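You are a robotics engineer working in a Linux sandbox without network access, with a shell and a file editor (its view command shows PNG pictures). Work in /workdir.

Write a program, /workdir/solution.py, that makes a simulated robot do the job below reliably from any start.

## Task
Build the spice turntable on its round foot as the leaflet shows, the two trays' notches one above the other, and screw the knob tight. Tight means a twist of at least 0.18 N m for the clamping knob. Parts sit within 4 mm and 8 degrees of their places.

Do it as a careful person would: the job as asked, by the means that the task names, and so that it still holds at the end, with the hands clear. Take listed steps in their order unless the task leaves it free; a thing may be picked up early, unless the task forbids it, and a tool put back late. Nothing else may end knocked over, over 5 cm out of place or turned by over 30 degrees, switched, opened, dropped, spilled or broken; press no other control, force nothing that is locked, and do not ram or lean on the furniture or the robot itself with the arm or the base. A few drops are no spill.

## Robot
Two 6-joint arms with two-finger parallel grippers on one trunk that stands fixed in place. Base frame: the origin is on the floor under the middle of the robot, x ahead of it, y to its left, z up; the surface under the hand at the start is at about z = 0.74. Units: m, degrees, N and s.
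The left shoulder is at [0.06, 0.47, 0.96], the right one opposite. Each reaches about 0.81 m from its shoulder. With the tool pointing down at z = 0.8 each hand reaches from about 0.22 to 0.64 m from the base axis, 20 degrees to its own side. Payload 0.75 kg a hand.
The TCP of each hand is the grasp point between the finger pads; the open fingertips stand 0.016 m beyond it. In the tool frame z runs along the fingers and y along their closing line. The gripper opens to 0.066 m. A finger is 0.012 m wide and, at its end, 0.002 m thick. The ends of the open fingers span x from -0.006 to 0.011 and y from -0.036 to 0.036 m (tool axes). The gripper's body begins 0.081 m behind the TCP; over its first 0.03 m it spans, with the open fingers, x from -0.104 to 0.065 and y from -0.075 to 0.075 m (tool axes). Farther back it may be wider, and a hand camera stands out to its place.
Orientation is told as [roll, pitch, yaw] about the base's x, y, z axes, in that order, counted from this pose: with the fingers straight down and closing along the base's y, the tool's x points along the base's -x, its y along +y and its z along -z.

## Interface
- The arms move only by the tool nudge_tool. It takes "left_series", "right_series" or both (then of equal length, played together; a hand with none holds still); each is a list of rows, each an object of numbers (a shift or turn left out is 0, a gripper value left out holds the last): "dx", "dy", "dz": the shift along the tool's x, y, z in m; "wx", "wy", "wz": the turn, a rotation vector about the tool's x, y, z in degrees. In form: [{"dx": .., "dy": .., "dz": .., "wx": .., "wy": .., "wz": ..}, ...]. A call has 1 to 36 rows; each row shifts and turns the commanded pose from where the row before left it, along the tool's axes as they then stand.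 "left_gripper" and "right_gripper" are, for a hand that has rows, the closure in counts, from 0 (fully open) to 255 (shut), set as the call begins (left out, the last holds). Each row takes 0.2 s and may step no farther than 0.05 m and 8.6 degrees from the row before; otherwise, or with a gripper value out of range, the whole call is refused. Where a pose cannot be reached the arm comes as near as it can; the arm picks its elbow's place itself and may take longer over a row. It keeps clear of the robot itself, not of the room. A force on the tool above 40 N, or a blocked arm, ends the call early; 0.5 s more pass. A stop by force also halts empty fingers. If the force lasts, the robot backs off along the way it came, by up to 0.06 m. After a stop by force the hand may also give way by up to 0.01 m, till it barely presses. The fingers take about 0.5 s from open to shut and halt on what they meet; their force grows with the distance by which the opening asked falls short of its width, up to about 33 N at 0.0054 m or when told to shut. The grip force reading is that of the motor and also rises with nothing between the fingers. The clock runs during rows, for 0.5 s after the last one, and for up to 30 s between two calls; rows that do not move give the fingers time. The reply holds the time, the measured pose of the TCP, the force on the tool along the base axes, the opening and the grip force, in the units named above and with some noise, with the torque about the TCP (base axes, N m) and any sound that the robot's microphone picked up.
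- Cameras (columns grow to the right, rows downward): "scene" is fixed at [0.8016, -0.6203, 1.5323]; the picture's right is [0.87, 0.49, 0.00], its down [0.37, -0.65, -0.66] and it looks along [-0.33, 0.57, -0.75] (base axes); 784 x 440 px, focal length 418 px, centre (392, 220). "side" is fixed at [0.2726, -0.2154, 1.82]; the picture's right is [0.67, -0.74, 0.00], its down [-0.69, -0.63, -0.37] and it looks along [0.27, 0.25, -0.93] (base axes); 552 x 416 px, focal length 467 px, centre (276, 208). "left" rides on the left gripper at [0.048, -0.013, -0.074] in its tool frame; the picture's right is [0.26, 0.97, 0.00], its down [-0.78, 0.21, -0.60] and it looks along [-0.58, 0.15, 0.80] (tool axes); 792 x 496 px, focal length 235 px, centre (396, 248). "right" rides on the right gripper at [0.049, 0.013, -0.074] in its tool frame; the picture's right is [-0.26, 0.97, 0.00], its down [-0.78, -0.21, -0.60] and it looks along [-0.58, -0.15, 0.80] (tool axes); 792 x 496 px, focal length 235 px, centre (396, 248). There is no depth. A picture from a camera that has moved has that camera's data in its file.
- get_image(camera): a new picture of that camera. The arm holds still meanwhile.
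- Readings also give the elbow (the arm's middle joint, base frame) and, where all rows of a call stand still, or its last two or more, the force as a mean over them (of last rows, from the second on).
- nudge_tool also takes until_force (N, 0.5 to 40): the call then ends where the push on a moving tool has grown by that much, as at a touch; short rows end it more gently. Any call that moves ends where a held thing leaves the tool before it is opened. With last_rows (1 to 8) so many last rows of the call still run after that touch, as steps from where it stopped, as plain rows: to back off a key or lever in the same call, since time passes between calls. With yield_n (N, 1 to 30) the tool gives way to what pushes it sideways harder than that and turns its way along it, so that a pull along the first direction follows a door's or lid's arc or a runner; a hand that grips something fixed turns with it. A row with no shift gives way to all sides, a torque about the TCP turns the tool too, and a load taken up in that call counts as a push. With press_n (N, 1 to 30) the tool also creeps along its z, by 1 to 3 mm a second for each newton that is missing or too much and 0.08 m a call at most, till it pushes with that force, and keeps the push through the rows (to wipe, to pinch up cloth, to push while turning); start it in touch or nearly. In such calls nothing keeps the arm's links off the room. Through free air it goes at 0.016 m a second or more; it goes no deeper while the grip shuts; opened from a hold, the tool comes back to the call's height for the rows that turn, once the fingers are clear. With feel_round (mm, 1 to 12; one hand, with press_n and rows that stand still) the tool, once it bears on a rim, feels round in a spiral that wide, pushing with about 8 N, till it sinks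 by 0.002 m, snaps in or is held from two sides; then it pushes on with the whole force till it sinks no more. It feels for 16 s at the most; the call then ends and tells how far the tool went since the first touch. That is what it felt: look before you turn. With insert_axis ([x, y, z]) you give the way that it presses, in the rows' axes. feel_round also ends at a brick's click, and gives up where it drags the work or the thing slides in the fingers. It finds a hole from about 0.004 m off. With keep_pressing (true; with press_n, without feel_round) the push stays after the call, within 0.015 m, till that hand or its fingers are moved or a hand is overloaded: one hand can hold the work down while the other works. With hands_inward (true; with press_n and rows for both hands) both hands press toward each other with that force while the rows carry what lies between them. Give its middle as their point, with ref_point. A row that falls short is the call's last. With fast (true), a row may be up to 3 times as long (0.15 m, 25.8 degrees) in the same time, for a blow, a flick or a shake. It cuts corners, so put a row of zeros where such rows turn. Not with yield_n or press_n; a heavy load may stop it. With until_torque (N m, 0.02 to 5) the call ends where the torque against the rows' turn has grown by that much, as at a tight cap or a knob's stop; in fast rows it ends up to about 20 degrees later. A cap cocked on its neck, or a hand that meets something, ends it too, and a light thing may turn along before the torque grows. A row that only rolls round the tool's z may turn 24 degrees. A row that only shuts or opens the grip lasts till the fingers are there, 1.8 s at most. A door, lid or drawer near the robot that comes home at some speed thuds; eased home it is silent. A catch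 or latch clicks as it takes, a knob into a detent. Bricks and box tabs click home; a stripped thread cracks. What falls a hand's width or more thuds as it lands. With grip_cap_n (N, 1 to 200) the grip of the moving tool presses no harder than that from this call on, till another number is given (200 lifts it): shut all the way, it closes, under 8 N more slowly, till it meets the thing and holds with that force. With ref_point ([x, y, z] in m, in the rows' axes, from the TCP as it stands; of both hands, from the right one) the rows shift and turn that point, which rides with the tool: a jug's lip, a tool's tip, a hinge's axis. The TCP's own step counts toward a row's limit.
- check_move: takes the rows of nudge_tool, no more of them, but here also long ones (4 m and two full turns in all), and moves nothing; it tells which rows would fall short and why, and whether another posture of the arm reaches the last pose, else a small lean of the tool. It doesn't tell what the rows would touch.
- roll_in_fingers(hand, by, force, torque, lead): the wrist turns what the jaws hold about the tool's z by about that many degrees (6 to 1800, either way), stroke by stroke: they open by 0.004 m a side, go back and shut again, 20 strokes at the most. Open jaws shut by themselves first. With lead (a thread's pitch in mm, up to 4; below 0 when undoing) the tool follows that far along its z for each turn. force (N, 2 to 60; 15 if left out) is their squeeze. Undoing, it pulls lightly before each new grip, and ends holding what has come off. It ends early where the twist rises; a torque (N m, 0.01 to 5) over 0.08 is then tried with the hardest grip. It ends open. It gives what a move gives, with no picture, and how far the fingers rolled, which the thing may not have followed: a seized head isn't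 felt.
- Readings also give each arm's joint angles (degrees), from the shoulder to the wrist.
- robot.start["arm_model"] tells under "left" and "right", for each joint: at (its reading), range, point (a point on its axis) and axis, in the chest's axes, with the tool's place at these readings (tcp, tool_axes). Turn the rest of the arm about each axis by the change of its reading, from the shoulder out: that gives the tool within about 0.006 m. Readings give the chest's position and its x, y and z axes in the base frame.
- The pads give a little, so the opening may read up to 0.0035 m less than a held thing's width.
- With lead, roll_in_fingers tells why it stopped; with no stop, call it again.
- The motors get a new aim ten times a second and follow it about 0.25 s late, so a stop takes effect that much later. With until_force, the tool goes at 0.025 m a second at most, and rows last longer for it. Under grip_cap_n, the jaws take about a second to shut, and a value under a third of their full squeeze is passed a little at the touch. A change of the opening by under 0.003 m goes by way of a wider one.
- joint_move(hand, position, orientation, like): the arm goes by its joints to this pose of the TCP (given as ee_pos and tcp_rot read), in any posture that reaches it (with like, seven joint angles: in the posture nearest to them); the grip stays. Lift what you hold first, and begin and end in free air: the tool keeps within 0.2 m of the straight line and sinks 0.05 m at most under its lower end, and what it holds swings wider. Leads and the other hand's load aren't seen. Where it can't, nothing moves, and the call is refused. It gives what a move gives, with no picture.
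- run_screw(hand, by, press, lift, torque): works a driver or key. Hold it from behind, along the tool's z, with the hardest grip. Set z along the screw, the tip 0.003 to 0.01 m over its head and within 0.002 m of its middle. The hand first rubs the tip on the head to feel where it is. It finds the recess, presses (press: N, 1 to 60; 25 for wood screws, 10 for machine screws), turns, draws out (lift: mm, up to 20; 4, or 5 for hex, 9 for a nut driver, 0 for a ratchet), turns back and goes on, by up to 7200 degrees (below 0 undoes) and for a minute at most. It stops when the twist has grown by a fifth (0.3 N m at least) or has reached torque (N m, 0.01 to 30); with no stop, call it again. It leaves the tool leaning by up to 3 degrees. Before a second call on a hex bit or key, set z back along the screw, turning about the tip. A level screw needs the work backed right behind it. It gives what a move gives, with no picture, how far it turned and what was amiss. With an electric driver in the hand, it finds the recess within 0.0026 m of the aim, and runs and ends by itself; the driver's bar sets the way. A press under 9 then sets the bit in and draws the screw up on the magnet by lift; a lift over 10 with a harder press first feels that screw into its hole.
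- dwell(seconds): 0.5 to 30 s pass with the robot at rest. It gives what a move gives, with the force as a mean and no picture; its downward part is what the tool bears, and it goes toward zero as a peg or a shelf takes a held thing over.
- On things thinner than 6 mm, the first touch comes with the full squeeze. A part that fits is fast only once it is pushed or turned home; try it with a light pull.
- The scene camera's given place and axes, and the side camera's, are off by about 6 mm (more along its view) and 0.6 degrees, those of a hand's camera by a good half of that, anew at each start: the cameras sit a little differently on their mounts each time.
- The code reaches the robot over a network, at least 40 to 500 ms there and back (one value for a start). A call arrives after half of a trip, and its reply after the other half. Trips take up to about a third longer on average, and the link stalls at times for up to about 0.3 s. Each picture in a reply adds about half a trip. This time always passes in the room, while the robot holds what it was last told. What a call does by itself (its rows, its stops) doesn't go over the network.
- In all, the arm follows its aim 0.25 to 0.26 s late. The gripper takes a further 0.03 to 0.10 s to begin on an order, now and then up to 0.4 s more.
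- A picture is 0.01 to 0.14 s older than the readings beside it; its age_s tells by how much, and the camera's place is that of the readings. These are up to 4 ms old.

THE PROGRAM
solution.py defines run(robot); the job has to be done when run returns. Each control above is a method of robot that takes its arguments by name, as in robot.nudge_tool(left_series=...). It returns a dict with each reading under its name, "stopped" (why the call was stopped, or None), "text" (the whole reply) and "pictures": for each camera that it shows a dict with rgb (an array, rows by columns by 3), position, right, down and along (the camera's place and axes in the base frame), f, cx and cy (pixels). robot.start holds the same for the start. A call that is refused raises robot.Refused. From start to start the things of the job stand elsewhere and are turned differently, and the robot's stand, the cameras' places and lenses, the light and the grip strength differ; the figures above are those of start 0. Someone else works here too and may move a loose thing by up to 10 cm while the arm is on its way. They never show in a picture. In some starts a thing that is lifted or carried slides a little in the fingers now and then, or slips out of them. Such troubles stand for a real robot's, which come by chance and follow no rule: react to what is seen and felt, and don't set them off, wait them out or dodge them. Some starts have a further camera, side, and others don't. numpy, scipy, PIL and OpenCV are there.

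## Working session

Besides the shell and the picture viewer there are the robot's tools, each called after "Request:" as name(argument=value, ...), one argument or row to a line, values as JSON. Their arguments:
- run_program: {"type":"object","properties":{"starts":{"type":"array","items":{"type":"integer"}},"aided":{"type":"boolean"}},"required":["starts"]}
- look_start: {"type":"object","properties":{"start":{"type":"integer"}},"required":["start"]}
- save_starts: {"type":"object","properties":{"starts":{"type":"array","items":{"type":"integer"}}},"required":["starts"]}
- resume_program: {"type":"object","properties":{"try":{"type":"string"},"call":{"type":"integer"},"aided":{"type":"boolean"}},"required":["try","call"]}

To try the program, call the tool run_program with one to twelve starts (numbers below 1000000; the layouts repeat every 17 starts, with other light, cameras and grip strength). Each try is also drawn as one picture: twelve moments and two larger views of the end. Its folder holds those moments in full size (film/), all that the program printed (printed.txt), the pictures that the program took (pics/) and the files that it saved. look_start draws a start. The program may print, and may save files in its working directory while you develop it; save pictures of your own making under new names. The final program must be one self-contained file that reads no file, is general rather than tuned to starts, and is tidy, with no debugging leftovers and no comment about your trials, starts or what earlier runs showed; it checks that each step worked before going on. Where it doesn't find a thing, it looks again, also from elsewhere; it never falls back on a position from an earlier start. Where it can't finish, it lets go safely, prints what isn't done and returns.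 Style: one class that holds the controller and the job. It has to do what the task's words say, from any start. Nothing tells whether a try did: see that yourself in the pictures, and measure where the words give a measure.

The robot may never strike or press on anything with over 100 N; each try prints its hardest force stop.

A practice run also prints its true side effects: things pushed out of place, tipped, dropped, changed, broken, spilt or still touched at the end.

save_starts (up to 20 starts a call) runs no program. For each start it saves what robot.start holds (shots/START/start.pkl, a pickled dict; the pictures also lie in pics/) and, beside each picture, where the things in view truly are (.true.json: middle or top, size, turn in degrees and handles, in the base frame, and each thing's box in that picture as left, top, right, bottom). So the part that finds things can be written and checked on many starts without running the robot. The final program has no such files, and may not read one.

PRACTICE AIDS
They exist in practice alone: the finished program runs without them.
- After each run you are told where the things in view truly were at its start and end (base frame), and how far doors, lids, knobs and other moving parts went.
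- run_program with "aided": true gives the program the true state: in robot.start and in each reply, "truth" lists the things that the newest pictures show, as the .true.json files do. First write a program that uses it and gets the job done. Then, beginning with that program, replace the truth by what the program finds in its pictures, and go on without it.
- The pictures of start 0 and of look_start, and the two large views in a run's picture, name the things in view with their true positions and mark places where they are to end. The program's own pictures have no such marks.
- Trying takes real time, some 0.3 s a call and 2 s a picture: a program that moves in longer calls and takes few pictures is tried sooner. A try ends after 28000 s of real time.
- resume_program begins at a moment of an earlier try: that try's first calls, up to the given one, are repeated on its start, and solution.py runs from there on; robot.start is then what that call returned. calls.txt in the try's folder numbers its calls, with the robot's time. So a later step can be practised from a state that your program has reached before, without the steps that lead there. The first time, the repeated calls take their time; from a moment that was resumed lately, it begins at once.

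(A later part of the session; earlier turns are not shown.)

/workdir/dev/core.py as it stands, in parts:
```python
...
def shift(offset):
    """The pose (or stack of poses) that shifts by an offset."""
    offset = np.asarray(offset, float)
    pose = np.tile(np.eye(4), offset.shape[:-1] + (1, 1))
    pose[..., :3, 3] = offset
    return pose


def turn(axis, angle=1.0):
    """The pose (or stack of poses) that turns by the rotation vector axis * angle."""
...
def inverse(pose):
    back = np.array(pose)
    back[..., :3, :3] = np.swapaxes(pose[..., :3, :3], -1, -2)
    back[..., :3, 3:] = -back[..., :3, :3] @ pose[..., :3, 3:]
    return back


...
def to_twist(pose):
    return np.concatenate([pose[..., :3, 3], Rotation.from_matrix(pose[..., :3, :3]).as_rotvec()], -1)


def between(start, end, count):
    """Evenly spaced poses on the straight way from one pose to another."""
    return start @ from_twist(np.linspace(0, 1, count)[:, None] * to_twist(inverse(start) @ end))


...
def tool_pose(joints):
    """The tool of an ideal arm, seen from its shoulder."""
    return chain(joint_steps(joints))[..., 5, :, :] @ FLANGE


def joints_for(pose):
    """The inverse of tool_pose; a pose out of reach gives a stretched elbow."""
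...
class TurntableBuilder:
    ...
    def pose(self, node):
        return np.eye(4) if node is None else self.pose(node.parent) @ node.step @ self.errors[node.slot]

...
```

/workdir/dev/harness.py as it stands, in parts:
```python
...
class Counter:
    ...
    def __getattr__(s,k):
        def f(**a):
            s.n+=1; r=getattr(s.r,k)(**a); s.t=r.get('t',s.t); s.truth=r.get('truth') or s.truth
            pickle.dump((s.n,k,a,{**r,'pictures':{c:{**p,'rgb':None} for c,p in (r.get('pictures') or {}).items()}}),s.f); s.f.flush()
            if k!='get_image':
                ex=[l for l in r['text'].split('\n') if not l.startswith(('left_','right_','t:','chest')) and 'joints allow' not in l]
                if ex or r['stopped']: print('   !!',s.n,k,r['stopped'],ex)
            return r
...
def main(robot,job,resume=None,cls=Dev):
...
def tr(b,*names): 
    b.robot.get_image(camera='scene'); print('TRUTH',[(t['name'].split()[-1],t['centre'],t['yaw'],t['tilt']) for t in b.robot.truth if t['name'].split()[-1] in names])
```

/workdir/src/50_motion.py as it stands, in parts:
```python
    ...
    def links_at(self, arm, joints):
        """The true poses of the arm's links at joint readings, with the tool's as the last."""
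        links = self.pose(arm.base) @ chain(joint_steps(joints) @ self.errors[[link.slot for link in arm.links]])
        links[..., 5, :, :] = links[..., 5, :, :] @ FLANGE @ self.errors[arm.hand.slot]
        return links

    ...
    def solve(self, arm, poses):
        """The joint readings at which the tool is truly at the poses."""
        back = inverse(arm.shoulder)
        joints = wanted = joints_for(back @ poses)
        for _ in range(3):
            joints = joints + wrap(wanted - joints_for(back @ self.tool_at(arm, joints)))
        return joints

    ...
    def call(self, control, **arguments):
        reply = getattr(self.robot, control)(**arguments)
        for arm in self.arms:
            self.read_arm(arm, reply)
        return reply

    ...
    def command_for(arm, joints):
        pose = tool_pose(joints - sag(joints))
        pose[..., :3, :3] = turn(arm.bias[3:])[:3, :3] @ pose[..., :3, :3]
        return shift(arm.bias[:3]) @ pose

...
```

```bash
cd /workdir; ./o | tail -n +10
```

```text
[4 8s] look right tray61 righ73 leaf97 pole74 knob63 foot73 coll87 divi77 divi42 left51 tray43 divi65 divi74 tube0 
[4 8s] plan foot ('left', 1.0, 'lean', 30, 'drop', 0.0) 0.4s
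[6 15s] l 18 by [263.2 -276.1 -132.2] err [0.7 1. 1.7] 0.6 F [-3.9 3.4 -0.9] w 66.0
[7 15s] look left foot93 left80 leaf76 righ59 tray52 pole71 tray63 
[8 16s] l 4 by [11.1 -9. -40.8] err [1.5 -0.6 3.1] 0.3 F [-3.4 2.5 1.] w 66.0
[9 17s] l 1 by [-1.5 0.6 -3.1] err [1.4 -0. 2.5] 0.3 F [3.5 -2.5 0.7] w 66.0
[10 18s] l 1 by [-1.4 0. -2.5] err [0.1 0.2 -1.6] 0.4 F [4.7 -2.3 -0.6] w 66.0
[11 18s] look left foot92 leaf72 left70 righ43 pole68 tray18 
[12 20s] l 3 by [13. -7.8 -24.1] err [0.6 0.6 -0.] 0.2 F [-5.6 4.4 1.1] w 66.0
[14 21s] look left foot*82 leaf94 left54 righ45 pole71 [-0.4 -0. -0.4 -0.1 -0.2 -0.1]
[15 23s] l 4 by [-0. 0. 30.] err [-5.7 3.5 -29.3] 2.7 F [9.8 -7.9 -2.5] w 56.0
[16 23s] look left foot*88 left61 leaf95 righ46 pole75 [-0.4 -0. -0.2 0.2 -2.7 0.1]
 !! 17 nudge_tool stopped in row 9 (left hand): the arm was blocked; the commanded pose is now the measured one ['stops so far: 1', 'stopped in row 9 (left hand): the arm was blocked; the commanded pose is now the measured one']
[17 26s] l 16 by [-305.2 -75.5 44.6] err [195.8 58.7 -43.9] 47.1 F [-14.3 7.1 4.9] w 55.9
[18 26s] look left foot*92 righ69 pole78 tray64 bear7 supp0 leaf82 divi73 divi65 [-0.4 -0.2 -0.1 -0.7 -11.2 0.2]
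 !! 19 nudge_tool None ['stops so far: 1']
[19 31s] l 18 by [-191.4 -70.1 9.1] err [48.6 21. -8.7] 5.2 F [10.9 -0.8 -1.5] w 56.1
 !! 20 nudge_tool None ['stops so far: 1']
[20 33s] l 5 by [-48.6 -21. 8.7] err [27.7 10.7 -7.8] 2.7 F [2. 4.1 -1.1] w 56.1
 !! 21 nudge_tool None ['stops so far: 1']
[21 34s] l 3 by [-27.7 -10.7 7.8] err [1.7 -6.4 -6.5] 1.0 F [3.2 -2.8 -14.9] w 56.0
 !! 22 nudge_tool None ['stops so far: 1']
[22 35s] l 1 by [-1.7 6.4 6.5] err [0.2 -4.6 -7.] 0.8 F [6.6 -8.6 -13.6] w 56.1
 !! 23 nudge_tool None ['stops so far: 1']
[23 35s] l 1 by [-0.2 4.6 7.] err [-2.1 -1.1 -6.7] 0.6 F [5.9 -9.3 -14.9] w 56.0
 !! 24 nudge_tool None ['stops so far: 1']
[24 36s] l 1 by [2.1 1.1 6.7] err [-3.1 0.6 -6.5] 1.0 F [4.9 -7.2 -16.6] w 56.0
 !! 25 nudge_tool None ['stops so far: 1']
[25 37s] l 1 by [3.1 -0.6 6.5] err [-3.2 1. -6.3] 1.1 F [5.2 -9.8 -14.4] w 56.0
[26 37s] look left foot*88 righ82 tray71 knob57 coll83 bear0 divi81 [0.5 -0.1 1.6 -0.6 -11.7 0.2]
 !! 27 nudge_tool None ['stops so far: 1']
[27 38s] l 1 by [2.8 -1.7 8.4] err [-4. 1.5 -8.] 1.0 F [1.6 -3.8 -18.8] w 56.0
 !! 28 nudge_tool None ['stops so far: 1']
[28 39s] l 1 by [4. -1.5 8.] err [-3.8 2.7 -7.3] 1.5 F [2.3 -4.1 -20.3] w 56.0
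 !! 29 nudge_tool None ['stops so far: 1']
[29 40s] l 1 by [3.8 -2.7 7.3] err [0.4 4.1 -7.1] 1.2 F [5.5 -8.3 -21.9] w 55.9
 !! 30 nudge_tool None ['stops so far: 1']
[30 41s] l 1 by [-0.4 -4.1 7.1] err [0.7 4.1 -7.4] 1.2 F [5.3 -7.2 -21.5] w 55.9
 !! 31 nudge_tool None ['stops so far: 1']
[31 41s] l 1 by [-0.7 -4.1 7.4] err [-1.3 1.8 -7.1] 0.8 F [4.9 -7.8 -23.4] w 55.9
 !! 32 nudge_tool stopped in row 1 (left hand): the arm was blocked; the commanded pose is now the measured one ['stops so far: 2', 'stopped in row 1 (left hand): the arm was blocked; the commanded pose is now the measured one']
[32 42s] l 1 by [1.3 -1.8 7.1] err [-2.4 3. -7.5] 1.2 F [-2.6 2.6 -3.5] w 55.9
 !! 33 nudge_tool None ['stops so far: 2']
[33 43s] l 1 by [2.4 -3. 7.5] err [-2.6 2.5 -8.2] 1.0 F [-0.4 0.8 -5.7] w 56.0
[34 43s] look left foot*88 righ74 tray66 knob63 coll81 bear0 divi73 [0.5 -0.1 1.7 -0.6 -12.4 0.2]
 !! 35 nudge_tool None ['stops so far: 2']
[35 45s] l 1 by [2.1 -3.6 8.5] err [-3.1 4.3 -7.] 1.4 F [-2.6 4.6 -14.8] w 56.0
 !! 36 nudge_tool None ['stops so far: 2']
[36 45s] l 1 by [3.1 -4.3 7.] err [0.3 1.8 -5.6] 0.6 F [-3.1 5. -14.9] w 55.9
 !! 37 nudge_tool None ['stops so far: 2']
[37 46s] l 1 by [-0.3 -1.8 5.6] err [0. 1.5 -5.5] 0.6 F [-1.8 3.8 -15.4] w 55.9
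 !! 38 nudge_tool None ['stops so far: 2']
[38 47s] l 1 by [-0. -1.5 5.5] err [-2.2 2.2 -5.7] 1.0 F [-2. 1.5 -16.1] w 55.9
 !! 39 nudge_tool None ['stops so far: 2']
[39 48s] l 1 by [2.2 -2.2 5.7] err [-2.1 1.9 -4.9] 1.1 F [-2. 3.1 -15.8] w 55.9
 !! 40 nudge_tool None ['stops so far: 2']
[40 49s] l 1 by [2.1 -1.9 4.9] err [0.2 1.8 -5.] 0.8 F [-2.1 2.1 -17.2] w 55.9
 !! 41 nudge_tool None ['stops so far: 2']
[41 49s] l 1 by [-0.2 -1.8 5.] err [0.1 0.3 -4.4] 0.3 F [0.8 -0.2 -18.] w 55.9
[42 49s] look left foot*92 righ82 tray71 bear0 knob60 coll84 divi74 [0.5 -0.1 1.9 -0.2 -12.8 -0.1]
 !! 43 nudge_tool None ['stops so far: 2']
[43 51s] l 3 by [-0.8 -0.9 -7.3] err [1.7 -2. 6.7] 0.6 F [1.2 -1. -15.8] w 55.9
 !! 44 nudge_tool None ['stops so far: 2']
 !! 45 nudge_tool None ['stops so far: 2']
[45 53s] l 3 by [2.5 10.7 33.2] err [8.4 -14.6 22.2] 3.2 F [-0.5 -0.4 -2.1] w 66.0
[46 53s] look left tray64 bear0 righ89 foot80 pole73 knob61 coll77 divi67 divi56 
[46 53s] === checkpoint foot
[46 53s] plan bearing ('left', 2.0, 'lean', 10, 'drop', 0.0) 1.6s
 !! 47 nudge_tool None ['stops so far: 2']
 !! 48 nudge_tool None ['stops so far: 2']
[48 60s] l 14 by [130.2 46.4 -16.9] err [1. -2.3 17.1] 2.4 F [-3.6 4. -0.3] w 66.0
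[49 60s] look left tray70 left70 righ78 pole77 bear0 supp0 leaf95 foot+58 coll80 
Traceback (most recent call last):
 File "/workdir/dev/harness.py", line 36, in main
 job(b)
 ~~~^^^
 File "solution.py", line 11, in job
 seat=inverse(b.pose(foot))@p.goal; b.pick(p)
 ~~~~~~^^^
 File "/workdir/dev/core.py", line 1041, in pick
 raise RuntimeError(f"the {thing.kind} is not where it was")
RuntimeError: the bearing is not where it was
real 77 cpu 11
```

```bash
cd /workdir; sed -i "s/('left_','right_','t:','chest')/('left_','right_','t:','chest','stop')/" dev/harness.py; cat > solution.py <<'EOF'
import sys;sys.path.insert(0,'/workdir/dev')
from harness import *
def job(b):
    a=b.arms[0]; P=b.pose(a.hand); print(P[:3,3],a.joints/DEG)
    for k in range(1,17):
        goal=shift((-.015*k,-.002*k,0))@P; goal[:3,:3]=turn(Z,-1.2*k*DEG)[:3,:3]@P[:3,:3]
        q=b.solve(a,goal); C=shift(.02*Z)@b.command_for(a,q)
        W=between(a.command,C,5); tw=to_twist(inverse(W[:-1])@W[1:])/(1,1,1,DEG,DEG,DEG)
        r=b.call('nudge_tool',left_series=[dict(zip(("dx","dy","dz","wx","wy","wz"),t.tolist())) for t in tw]); a.command=C
        if r['stopped']: a.command=tool_pose(a.joints)
        e=(goal-b.pose(a.hand))[:3,3]
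        L=b.links_at(a,a.joints); L[5]=L[5]@inverse(FLANGE); ax=np.einsum('ijk,ik->ij',L[:,:3,:3],JOINT_AXES); tau=np.sum(ax*(np.cross(b.pose(a.hand)[:3,3]-L[:,:3,3],a.force)+r['left_torque']),1)
        print(k,np.round(e*1e3),'lead',np.round((C-tool_pose(a.joints))[:3,3]*1e3),np.round((joints_for(C)-a.joints)/DEG,1),'F',a.force,'tau',np.round(tau,1))
        a.bias[:2]+=.4*e[:2]
    tr(b,'foot')
def run(robot): main(robot,job)
EOF
```

```text
(no output)
```

Request:
resume_program(
  try="013_start4",
  call=14,
  aided=true,
)

```text
start 4: the program ran to its end; ended at 45 s after 18 calls; force stops 0; side effects: sc foot is still touched; picture: runs/014_start4/film.png
truly, at the start (base frame, m): turntable foot middle [0.618, 0.066, 0.763], turned 46.0 degrees; ball bearing middle [0.465, 0.01, 0.748], turned -135.0 degrees; turntable pole middle [0.596, -0.092, 0.867], turned 83.0 degrees; tray support middle [0.384, 0.2, 0.753], turned -55.0 degrees; tray divider middle [0.48, 0.405, 0.771], turned 0.0 degrees; tray divider middle [0.48, 0.46, 0.771], turned 0.0 degrees; turntable tray middle [0.645, 0.38, 0.765], turned -90.0 degrees; spacer tube middle [0.449, 0.364, 0.782], turned -158.0 degrees; tray support middle [0.429, 0.085, 0.753], turned 92.0 degrees; tray divider middle [0.477, -0.279, 0.771], turned 3.0 degrees; tray divider middle [0.479, -0.334, 0.771], turned 3.0 degrees; turntable tray middle [0.64, -0.246, 0.765], turned -177.0 degrees; top collar middle [0.374, -0.28, 0.748], turned 80.0 degrees; clamping knob middle [0.422, -0.416, 0.752], turned 1.0 degrees; parts board middle [0.595, 0.345, 0.754], turned -90.0 degrees; parts board middle [0.589, -0.213, 0.764], turned -87.0 degrees
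truly, at the end (base frame, m): turntable foot middle [0.376, 0.027, 0.763], turned 29.0 degrees; ball bearing middle [0.359, -0.062, 0.748], turned -90.0 degrees; turntable pole middle [0.596, -0.092, 0.867], turned 83.0 degrees; tray support middle [0.384, 0.2, 0.753], turned -55.0 degrees; tray divider middle [0.48, 0.405, 0.771], turned 0.0 degrees; tray divider middle [0.48, 0.46, 0.771], turned 0.0 degrees; turntable tray middle [0.645, 0.38, 0.765], turned -90.0 degrees; spacer tube middle [0.449, 0.364, 0.782], turned -158.0 degrees; tray support middle [0.359, 0.116, 0.753], turned 66.0 degrees; tray divider middle [0.477, -0.279, 0.771], turned 3.0 degrees; tray divider middle [0.479, -0.334, 0.771], turned 3.0 degrees; turntable tray middle [0.64, -0.246, 0.765], turned -177.0 degrees; top collar middle [0.374, -0.28, 0.748], turned 80.0 degrees; clamping knob middle [0.422, -0.416, 0.752], turned 1.0 degrees; parts board middle [0.589, -0.213, 0.764], turned -87.0 degrees; parts board middle [0.595, 0.345, 0.754], turned -90.0 degrees
```

```bash
cd /workdir; ./o; head -16 runs/013_start4/calls.txt | cut -c1-100 | tail -4
```

```text
[0.62 0.07 0.78] [-36.44 67.02 -53.87 4.17 48.77 -10.63]
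1 [-5. -8. -0.] lead [-4. -9. 35.] [-0.8 -3.8 1.2 0.1 1. -0.2] F [13.1 -9.4 -6.] tau [0. 1.2 -1.9 -0.1 -2.3 -0.1]
2 [-10. -15. -1.] lead [-11. -19. 35.] [-1.9 -3.9 1.4 -0.2 0.6 0.3] F [14.1 -6.2 -6.1] tau [2.2 1.4 -1.8 0.3 -2. -0.2]
3 [-15. -19. -0.] lead [-20. -29. 35.] [-3. -4.1 1.9 -0.4 0.2 0.4] F [14.1 -5. -5.9] tau [2.9 1.3 -1.9 0.3 -1.9 -0.2]
4 [-14. -20. -1.] lead [-26. -38. 34.] [-3.9 -3.6 0.9 -0.9 0.6 0.7] F [12.3 -1.7 -5.9] tau [4.1 1.9 -1.1 0.5 -1.2 -0.3]
5 [-10. -13. -0.] lead [-27. -39. 34.] [-4.1 -3.4 0.4 -1.1 0.8 0.6] F [10.6 0.9 0.6] tau [4.9 -1.8 -2.6 0.7 -1.2 -0.3]
6 [-8. -7. -1.] lead [-30. -38. 33.] [-4.2 -3.7 1.2 -0.8 0.2 0.3] F [13.4 0.3 0.] tau [5.7 -1.7 -3.1 0.9 -1.5 -0.2]
7 [-4. -1. -1.] lead [-28. -34. 32.] [-3.9 -3.6 0.9 -1.2 0.5 1.1] F [11.1 0.4 -0.2] tau [5.1 -1.4 -2.6 0.8 -1.2 -0.3]
8 [-1. 2. -2.] lead [-28. -32. 31.] [-3.9 -3.5 0.8 -0.9 0.6 0.8] F [11.4 -1.5 0.5] tau [4.2 -2. -3.3 0.6 -1.5 -0.2]
9 [-2. 1. -1.] lead [-29. -32. 31.] [-4. -3.5 0.8 -0.9 0.7 0.8] F [12. -2.5 -0.1] tau [4.2 -1.7 -3.4 0.7 -1.4 -0.2]
10 [0. 3. -1.] lead [-28. -30. 30.] [-3.9 -3.5 0.7 -0.6 0.8 0.4] F [10.5 -2.1 0.3] tau [3.8 -1.7 -3.1 0.6 -1.3 -0.2]
11 [-0. 2. -1.] lead [-28. -29. 30.] [-3.9 -3.5 0.6 -0.9 0.8 0.7] F [11.4 -1. -0.9] tau [4.6 -0.9 -2.6 0.5 -1.1 -0.2]
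12 [-0. 2. -2.] lead [-28. -28. 29.] [-3.8 -3.4 0.6 -1.2 0.8 1.] F [11.8 -1.9 0.4] tau [4.5 -1.8 -3.4 0.5 -1.3 -0.3]
13 [-0. 2. -2.] lead [-28. -28. 29.] [-3.8 -3.4 0.5 -1.9 0.7 1.8] F [11.2 -0.8 0.5] tau [4.7 -1.5 -2.9 0.5 -0.9 -0.2]
14 [1. 4. -2.] lead [-27. -25. 28.] [-3.6 -3.4 0.4 -1.9 1. 1.9] F [11.8 -0.5 -1.] tau [5.1 -0.8 -2.5 0.5 -0.9 -0.3]
15 [-1. 3. -2.] lead [-29. -25. 28.] [-3.8 -3.4 0.6 -1.1 0.8 0.8] F [10.4 -4. -4.1] tau [3.2 0.7 -2.1 0.4 -0.9 -0.1]
16 [2. 3. -2.] lead [-26. -23. 28.] [-3.6 -3.4 0.6 -0.9 0.6 0.4] F [10.2 -2.1 -0.8] tau [3.9 -0.8 -2.5 0.6 -0.7 -0.]
TRUTH [('foot', [0.376, 0.027, 0.763], 29.0, 0)]
real 29 cpu 1
13 21.3 s nudge_tool
14 21.4 s get_image
15 23.4 s nudge_tool
16 23.5 s get_image
```

```bash
cd /workdir && ls && wc -l src/*.py dev/*.py && cat src/10_geometry.py src/20_shapes.py
```

```text
build.sh
dev
o
pics
runs
shots
solution.py
src
start0
tools_truth.py
v
   150 src/10_geometry.py
   215 src/20_shapes.py
   117 src/30_image.py
    51 src/35_tables.py
   215 src/40_filter.py
    51 src/45_look.py
   177 src/50_motion.py
   121 src/60_handling.py
    69 dev/base.py
  1097 dev/core.py
     6 dev/ed.py
    48 dev/harness.py
    18 dev/job1.py
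    26 dev/kit.py
     5 dev/mont.py
   165 dev/pm.py
    23 dev/t1.py
    16 dev/t2.py
    14 dev/t3.py
   104 dev/vis.py
  2688 total
"""Builds the spice turntable with two soft arms.

Edge models of the parts are fitted to the camera pictures. One Kalman filter holds the places
of all parts together with the errors of the arms and cameras, so every look also calibrates
the robot. Each step of the leaflet is planned, carried out, looked at and, if need be, redone.
Lengths are in metres and angles in radians, except in the drawings of the parts (millimetres).
"""
from functools import lru_cache
from itertools import product
from types import SimpleNamespace as Record

import cv2
import numpy as np
from numpy.linalg import norm
from scipy.sparse.csgraph import dijkstra
from scipy.spatial.transform import Rotation

MM, DEG = 1e-3, np.pi / 180
X, Y, Z = np.eye(3)
TABLE = 0.74


# ---------------------------------------------------------------- poses

def unit(vectors):
    return vectors / np.maximum(norm(vectors, axis=-1, keepdims=True), 1e-12)


def shift(offset):
    """The pose (or stack of poses) that shifts by an offset."""
    offset = np.asarray(offset, float)
    pose = np.tile(np.eye(4), offset.shape[:-1] + (1, 1))
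    pose[..., :3, 3] = offset
    return pose


def turn(axis, angle=1.0):
    """The pose (or stack of poses) that turns by the rotation vector axis * angle."""
    vector = np.asarray(angle, float)[..., None] * axis
    pose = shift(np.zeros(vector.shape))
    matrices = Rotation.from_rotvec(vector.reshape(-1, 3)).as_matrix()
    pose[..., :3, :3] = matrices.reshape(vector.shape + (3,))
    return pose


def inverse(pose):
    back = np.array(pose)
    back[..., :3, :3] = np.swapaxes(pose[..., :3, :3], -1, -2)
    back[..., :3, 3:] = -back[..., :3, :3] @ pose[..., :3, 3:]
    return back


def carry(pose, points):
    """Points given in a pose's own axes, in the axes that the pose is given in."""
    if np.ndim(points) == 1:
        return pose[..., :3, :3] @ points + pose[..., :3, 3]
    return points @ np.swapaxes(pose[..., :3, :3], -1, -2) + pose[..., None, :3, 3]


def from_twist(twist):
    return shift(twist[..., :3]) @ turn(twist[..., 3:])


def to_twist(pose):
    return np.concatenate([pose[..., :3, 3], Rotation.from_matrix(pose[..., :3, :3]).as_rotvec()], -1)


def between(start, end, count):
    """Evenly spaced poses on the straight way from one pose to another."""
    return start @ from_twist(np.linspace(0, 1, count)[:, None] * to_twist(inverse(start) @ end))


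def wrap(angle, period=2 * np.pi):
    return (angle + period / 2) % period - period / 2


def yaw_of(pose):
    return np.arctan2(pose[..., 1, 0] - pose[..., 0, 1], pose[..., 0, 0] + pose[..., 1, 1])


def tilt_of(pose):
    return np.arccos(np.clip(pose[..., 2, 2], -1, 1))


def upright(pose):
    return shift(pose[..., :3, 3]) @ turn(Z, yaw_of(pose))


def doubt(across, along, tilt, spin):
    """Standard deviations of a pose, from millimetres across and along its z, and degrees."""
    return np.array([across * MM, across * MM, along * MM, tilt * DEG, tilt * DEG, spin * DEG])


# ---------------------------------------------------------------- the arm

JOINT_AXES = np.array([Z, Y, Y, X, Y, X])
JOINT_STEPS = shift([(0, 0, 0), (0, 0, 0), (0.05955, 0, 0.3), (0.3, 0, 0), (0, 0, 0), (0, 0, 0)])
UPPER_ARM, ELBOW_SET, FOREARM, HAND = np.hypot(0.05955, 0.3), np.arctan2(0.05955, 0.3), 0.3, 0.1997
FLANGE = shift(HAND * X) @ turn(Y, 90 * DEG)
# The range in use keeps clear of the stretched elbow and the straight wrist.
JOINT_LOW = np.array([-100, -70, -68, -160, 7, -168]) * DEG
JOINT_HIGH = np.array([100, 69, 80, 160, 122, 168]) * DEG
JOINT_FRICTION = np.array([0.24, 0.56, 0.44, 0.08, 0.08, 0.24]) * DEG
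JOINT_SAG = np.array([0, 3.0, -1.5, 0, 0, 0]) * DEG
OPEN = 0.066


def joint_steps(joints):
    return JOINT_STEPS @ turn(JOINT_AXES, joints)


def chain(steps):
    """The poses of a chain's links from the steps between them."""
    links = np.array(steps)
    for k in range(1, links.shape[-3]):
        links[..., k, :, :] = links[..., k - 1, :, :] @ links[..., k, :, :]
    return links


def tool_pose(joints):
    """The tool of an ideal arm, seen from its shoulder."""
    return chain(joint_steps(joints))[..., 5, :, :] @ FLANGE


def joints_for(pose):
    """The inverse of tool_pose; a pose out of reach gives a stretched elbow."""
    wrist = pose[..., :3, 3] - HAND * pose[..., :3, 2]
    span = np.clip(norm(wrist, axis=-1), 0.02, UPPER_ARM + FOREARM - 1e-9)
    waist = np.arctan2(wrist[..., 1], wrist[..., 0])
    rise = np.arccos((span ** 2 + UPPER_ARM ** 2 - FOREARM ** 2) / (2 * span * UPPER_ARM))
    shoulder = np.arctan2(norm(wrist[..., :2], axis=-1), wrist[..., 2]) - rise - ELBOW_SET
    bend = np.arccos((span ** 2 - UPPER_ARM ** 2 - FOREARM ** 2) / (2 * UPPER_ARM * FOREARM))
    elbow = bend + ELBOW_SET - np.pi / 2
    rest = turn(Y, -shoulder - elbow) @ turn(Z, -waist) @ pose @ inverse(FLANGE)
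    return np.stack([waist, shoulder, elbow, np.arctan2(rest[..., 1, 0], -rest[..., 2, 0]),
                     np.arccos(np.clip(rest[..., 0, 0], -1, 1)),
                     np.arctan2(rest[..., 0, 1], rest[..., 0, 2])], -1)


def strain(joints):
    """0 for an easy posture, growing to about 1 at the end of the range, infinite beyond."""
    room = np.minimum(joints - JOINT_LOW, JOINT_HIGH - joints)
    return np.where(room.min(-1) > 0, np.exp(-np.abs(room) / (10 * DEG)).sum(-1), np.inf)


def sag(joints):
    """How far the joints hang below their command."""
    return norm(carry(tool_pose(joints), -0.1 * Z)[..., :2], axis=-1)[..., None] * JOINT_SAG


# ---------------------------------------------------------------- drawings of the parts (mm)

def circle(radius, z, count=48):
    angles = np.arange(count) * 2 * np.pi / count
    return np.c_[radius * np.cos(angles), radius * np.sin(angles), np.full(count, z)]


def square(half, z, count=48):
    ring = circle(1.0, z, count)
    ring[:, :2] *= half / np.abs(ring[:, :2]).max(1, keepdims=True)
    return ring


def loft(rings, caps=False, closed=True):
    """The four-cornered faces of a skin stretched over rings of points."""
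    rings = np.array(rings, float)
    if caps:
        middles = np.broadcast_to(rings.mean(1, keepdims=True), rings.shape)
        rings = np.concatenate([middles[:1], rings, middles[-1:]])
    low, high = rings[:-1], rings[1:]
    faces = np.stack([low, np.roll(low, -1, 1), np.roll(high, -1, 1), high], 2)
    return (faces if closed else faces[:, :-1]).reshape(-1, 4, 3)


def lathe(profile, count=48):
    return loft([circle(radius, z, count) for radius, z in profile])


def three_quarters(profile):
    return loft([circle(radius, z, 96)[:73] for radius, z in profile], closed=False)


def sleeve(profile):
    """A turned body with the square hole that fits the pole."""
    outside = [circle(radius, z) for radius, z in profile]
    return loft(outside + [square(8.4, profile[-1][1]), square(8.4, 0), outside[0]])


def box(x0, x1, y0, y1, z0, z1):
    return loft([[(x0, y0, z), (x1, y0, z), (x1, y1, z), (x0, y1, z)] for z in (z0, z1)], caps=True)


def make_shape(solids, marks=(), rings=(), boxes=(), notch=False):
    """Faces and edges for seeing a thing, rings (r0, r1, z0, z1) and boxes for keeping clear of it."""
    faces, ends, sides = [], [], []
    for number, quads in enumerate([*solids, *marks]):
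        normals = np.cross(quads[:, 2] - quads[:, 0], quads[:, 3] - quads[:, 1])
        if np.sum(normals * (quads.mean(1) - quads.mean((0, 1)))) < 0:
            quads, normals = quads[:, ::-1], -normals
        real = norm(normals, axis=1) > 1e-6
        quads, normals, edges = quads[real], unit(normals[real]), {}
        if number < len(solids):
            faces.append(quads)
        for quad, keys, normal in zip(quads, np.round(quads * 1e4 + 0.123).tolist(), normals):
            for k in range(4):
                if keys[k - 1] != keys[k]:
                    key = frozenset((tuple(keys[k - 1]), tuple(keys[k])))
                    edges.setdefault(key, [quad[[k - 1, k]]]).append(normal)
        for line, *around in edges.values():
            if len(around) == 1 or around[0] @ around[1] < 0.99999:
                ends.append(line)
                sides.append([around[0], around[-1]])
    ends, faces = np.array(ends) * MM, np.concatenate(faces) * MM
    cuts = np.ceil(norm(ends[:, 1] - ends[:, 0], axis=1) / 0.0123).astype(int)
    which, piece = np.repeat(np.arange(len(ends)), cuts), np.concatenate([np.arange(n) for n in cuts])
    step, sides = (ends[which, 1] - ends[which, 0]) / cuts[which, None], np.array(sides)[which]
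    bend = np.sum(sides[:, 0] * sides[:, 1], 1)
    normals = unit(np.cross(faces[:, 2] - faces[:, 0], faces[:, 3] - faces[:, 1]))
    middle = (faces.min((0, 1)) + faces.max((0, 1))) / 2
    start = ends[which, 0] + piece[:, None] * step
    return Record(start=start, step=step, sides=sides, sharp=bend < 0.8, mark=bend > 0.99999, faces=faces,
                  normals=normals, levels=np.einsum("ijk,ik->ij", faces, normals).min(1), middle=middle,
                  radius=norm(faces - middle, axis=2).max(), height=faces[..., 2].max(),
                  points=thin_out(start, 90), notch=notch,
                  rings=np.reshape(rings, (-1, 2, 2)) * MM, boxes=np.reshape(boxes, (-1, 3, 2)) * MM)


def thin_out(points, count):
    """So many of the points, lying far apart."""
    gaps, chosen = norm(points - points.mean(0), axis=1) + 1, []
    for _ in range(min(count, len(points))):
        chosen.append(points[gaps.argmax()])
        gaps = np.minimum(gaps, norm(points - chosen[-1], axis=1))
    return np.array(chosen)


def finger_y(z, outer):
    """How far a finger's inner (0) or outer (1) face lies outside the opening at its tip."""
    return 7.75 * (15.6 - z) / 75 + outer * np.interp(z, [-42, -30, -20, -3.5, 16], [19, 18.2, 14.7, 9.1, 1.8])


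def draw_finger(side):
    def arc(x, z, radius, angles):
        return [(x + radius * np.cos(a * DEG), z + radius * np.sin(a * DEG)) for a in angles]

    def line(a, b, heights):
        return [(np.interp(z, [a[1], b[1]], [a[0], b[0]]), z) for z in heights]

    def ring(points, outer):
        return [(x, side * finger_y(z, outer), z) for x, z in points]

    bulge, heel = (-90, -60, -35, -10, 10, 28, 45), arc(-19.56, -52.4, 6.6, (167, 190, 215, 240, 270))
    back, front, neck = (-1.4, 15.8), (8.4, 15.8), (19.3, -38.8)
    peak, rear, knee = (2.15, -1.8), (-17.6, -55.7), (10.4, -43.3)
    edge = [back, *line(heel[0], back, (-3.5, -20, -30, -42)), *heel, *arc(18.8, -49.9, 9.1, bulge),
            (23.9, -43.7), neck, *line(neck, front, (-30, -20, -3.5)), front]
    window = [peak, peak, *line(rear, peak, (-20, -30, -42)), *[rear] * 5, *arc(18.1, -54, 1.7, bulge),
              knee, knee, *line(knee, peak, (-30, -20)), peak, peak]
    root = [(-19.2, -80), (19.2, -80), (19.2, -59), (-19.2, -59)]
    hole = lathe([(1.1, 0), (0, 0)], 12)[..., [0, 2, 1]]
    return make_shape([loft([ring(edge, 0), ring(edge, 1), ring(window, 1), ring(window, 0), ring(edge, 0)]),
                       loft([ring(root, 0), ring(root, 1)], caps=True)],
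                      [hole + (x, side * finger_y(-62.1, 0), -62.1) for x in (-12.1, 0, 12.1)])


def draw_tray():
    walls = [(15, 105, 0, 2.6, 0, 26), (-2.6, 0, -105, -15, 0, 26)]
    guides = [guide for (a, b), (c, d) in product(((24, 36), (86.4, 98.4)), ((2.9, 6.9), (-6.9, -2.9)))
              for guide in ((c, d, a, b, 4, 14.4), (-b, -a, c, d, 4, 14.4))]
    dish = three_quarters([(12, 0), (105, 0), (105, 26), (102.5, 26), (102.5, 4), (12, 4)])
    return make_shape([dish, sleeve([(17, 0), (17, 24)])] + [box(*block) for block in walls + guides],
                      rings=[(-17, 17, 0, 24), (0, 105, 0, 4), (102.5, 105, 0, 26)], boxes=walls + guides, notch=True)


def draw_board(side):
    blocks = [(-150, 150, -165, 165, 0, 12)]
    blocks += [(side * x + a, side * x + b, c - 115, d - 115, 12, 24) for x, (a, b), (c, d)
               in product((-60, -115), ((3.3, 11), (-11, -3.3)), ((20.2, 35.8), (-35.8, -20.2)))]
    pegs = [(-35, 50, 6.5, 25), (119, 125, 6.5, 25), (56, -125, 6.5, 25)] if side > 0 else \
        [(35, 50, 6.5, 25), (-10, -120, 6.5, 25), (-110, 130, 19.5, 47)]
    return make_shape([box(*block) for block in blocks] + [lathe([(0, 12), (r, 12), (r, z), (0, z)], 16) + (x, y, 0)
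                                                           for x, y, r, z in pegs],
                      boxes=blocks + [(x - r, x + r, y - r, y + r, 12, z) for x, y, r, z in pegs])


def draw_support():
    fin = loft([[(16.1, y, 1.5), (29, y, 16), (29, y, 25.5), (16.1, y, 25.5)] for y in (-4.9, 4.9)], caps=True)
    fins = [carry(turn(Z, k * np.pi / 2), fin) for k in range(4)]
    return make_shape([sleeve([(16.1, 0), (24.1, 16), (24.1, 26)])] + fins, rings=[(-24, 24, 12, 26), (-19, 19, 0, 12)],
                      boxes=[(-29, 29, -5, 5, 12, 25.5), (-5, 5, -29, 29, 12, 25.5)])


def draw_pole():
    return make_shape([lathe([(0, 0), (10, 0), (10, 35), (17, 35), (17, 39), (0, 39)], 32),
                       loft([square(8, 39, 8), square(8, 211, 8), square(5.5, 214.5, 8)], caps=True),
                       lathe([(0, 214.5), (4.8, 214.5), (4.8, 230), (0, 230)], 24)],
                      rings=[(-10, 10, 0, 35), (-17, 17, 35, 39), (-5, 5, 210, 230)], boxes=[(-8, 8, -8, 8, 39, 213)])


def draw_knob():
    return make_shape([lathe([(0, 0), (10.8, 0), (10.8, 7.8), (20.6, 7.8), (20.6, 21.6), (17.1, 21.6), (17.1, 24), (0, 24)])],
                      rings=[(-20.8, 20.8, 7.8, 24), (-11, 11, 0, 8)])


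def draw_foot():
    profile = [(0, 0), (69.6, 0), (69.6, 11.3), (29, 16.2), (29, 46), (22.4, 46), (22.4, 40.2), (10.2, 40.2), (10.2, 15), (0, 15)]
    return make_shape([lathe(profile, 64)], rings=[(-70, 70, 0, 13), (-50, 50, 0, 16), (-29, 29, 0, 46)])


def draw_bearing():
    return make_shape([lathe([(21.4, 0), (21.4, 16), (10.95, 16), (10.95, 0), (21.4, 0)])],
                      [lathe([(19.05, z), (13.4, z)]) for z in (0, 16)], rings=[(-22, 22, 0, 16)])


def draw_spacer(radius, height):
    return make_shape([sleeve([(radius, 0), (radius, height)])], rings=[(-radius, radius, 0, height)])


def draw_block(*size):
    return make_shape([box(*size)], boxes=[size])


DRAWINGS = {
    "foot": draw_foot, "bearing": draw_bearing, "pole": draw_pole, "support": draw_support,
    "tray": draw_tray, "knob": draw_knob, "divider": lambda: draw_block(-40, 40, -2.2, 2.2, 0, 38),
    "tube": lambda: draw_spacer(14.5, 60), "collar": lambda: draw_spacer(16, 16),
    "left board": lambda: draw_board(1), "right board": lambda: draw_board(-1),
    "leaflet": lambda: draw_block(0, 297, -210, 210, -2, 0), "stand": lambda: draw_block(-300, 170, -600, 600, -60, 0),
    "near finger": lambda: draw_finger(-1), "far finger": lambda: draw_finger(1),
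}


@lru_cache(None)
def shape_of(kind):
    return DRAWINGS[kind]()


def box_distance(points, limits):
    out = np.abs(points - limits.mean(1)) - (limits[:, 1] - limits[:, 0]) / 2
    return norm(np.maximum(out, 0), axis=1) + np.minimum(out.max(1), 0)


def distance(shape, points):
    """How far points lie outside a shape. A notch cuts all rings but the first."""
    section = np.c_[np.hypot(points[:, 0], points[:, 1]), points[:, 2]]
    gaps = [box_distance(section, ring) for ring in shape.rings]
    if shape.notch:
        gaps[1:] = [np.maximum(gap, np.minimum(points[:, 0], -points[:, 1])) for gap in gaps[1:]]
    return np.min(gaps + [box_distance(points, block) for block in shape.boxes], 0)


@lru_cache(None)
def hand_balls(side, opening_mm):
    """Balls (x, y, z, radius) in the tool's axes that cover the fingers, the gripper and its cameras."""
    balls = []
    for z, sign, outer in product((15.8, 12, 8, 3, -2, -8, -15, -22, -30, -39, -50, -62), (-1, 1), (0, 1)):
        back, front = np.interp(z, [-51, 15.8], [-26, -1.4]), np.interp(z, [-50, -39, 15.8], [28, 19.3, 8.4])
        balls += [(x, sign * (opening_mm / 2 + finger_y(z, outer)), z, 0)
                  for x in np.linspace(back, front, 2 if z > -10 else 3)]
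    balls += [(x, y, -97, 17) for x, y in product((-16, 14), np.linspace(-60, 60, 7))]
    balls += [(x, y, z, 16) for (x, z), y in product(((-95, -111), (-77, -120), (-55, -128)), (-10, 10))]
    balls += [(51, -13 * side, -79, 17), (36, -13 * side, -92, 16), (0, 0, -130, 38), (0, 0, -165, 36)]
    return np.array(balls) * MM
```

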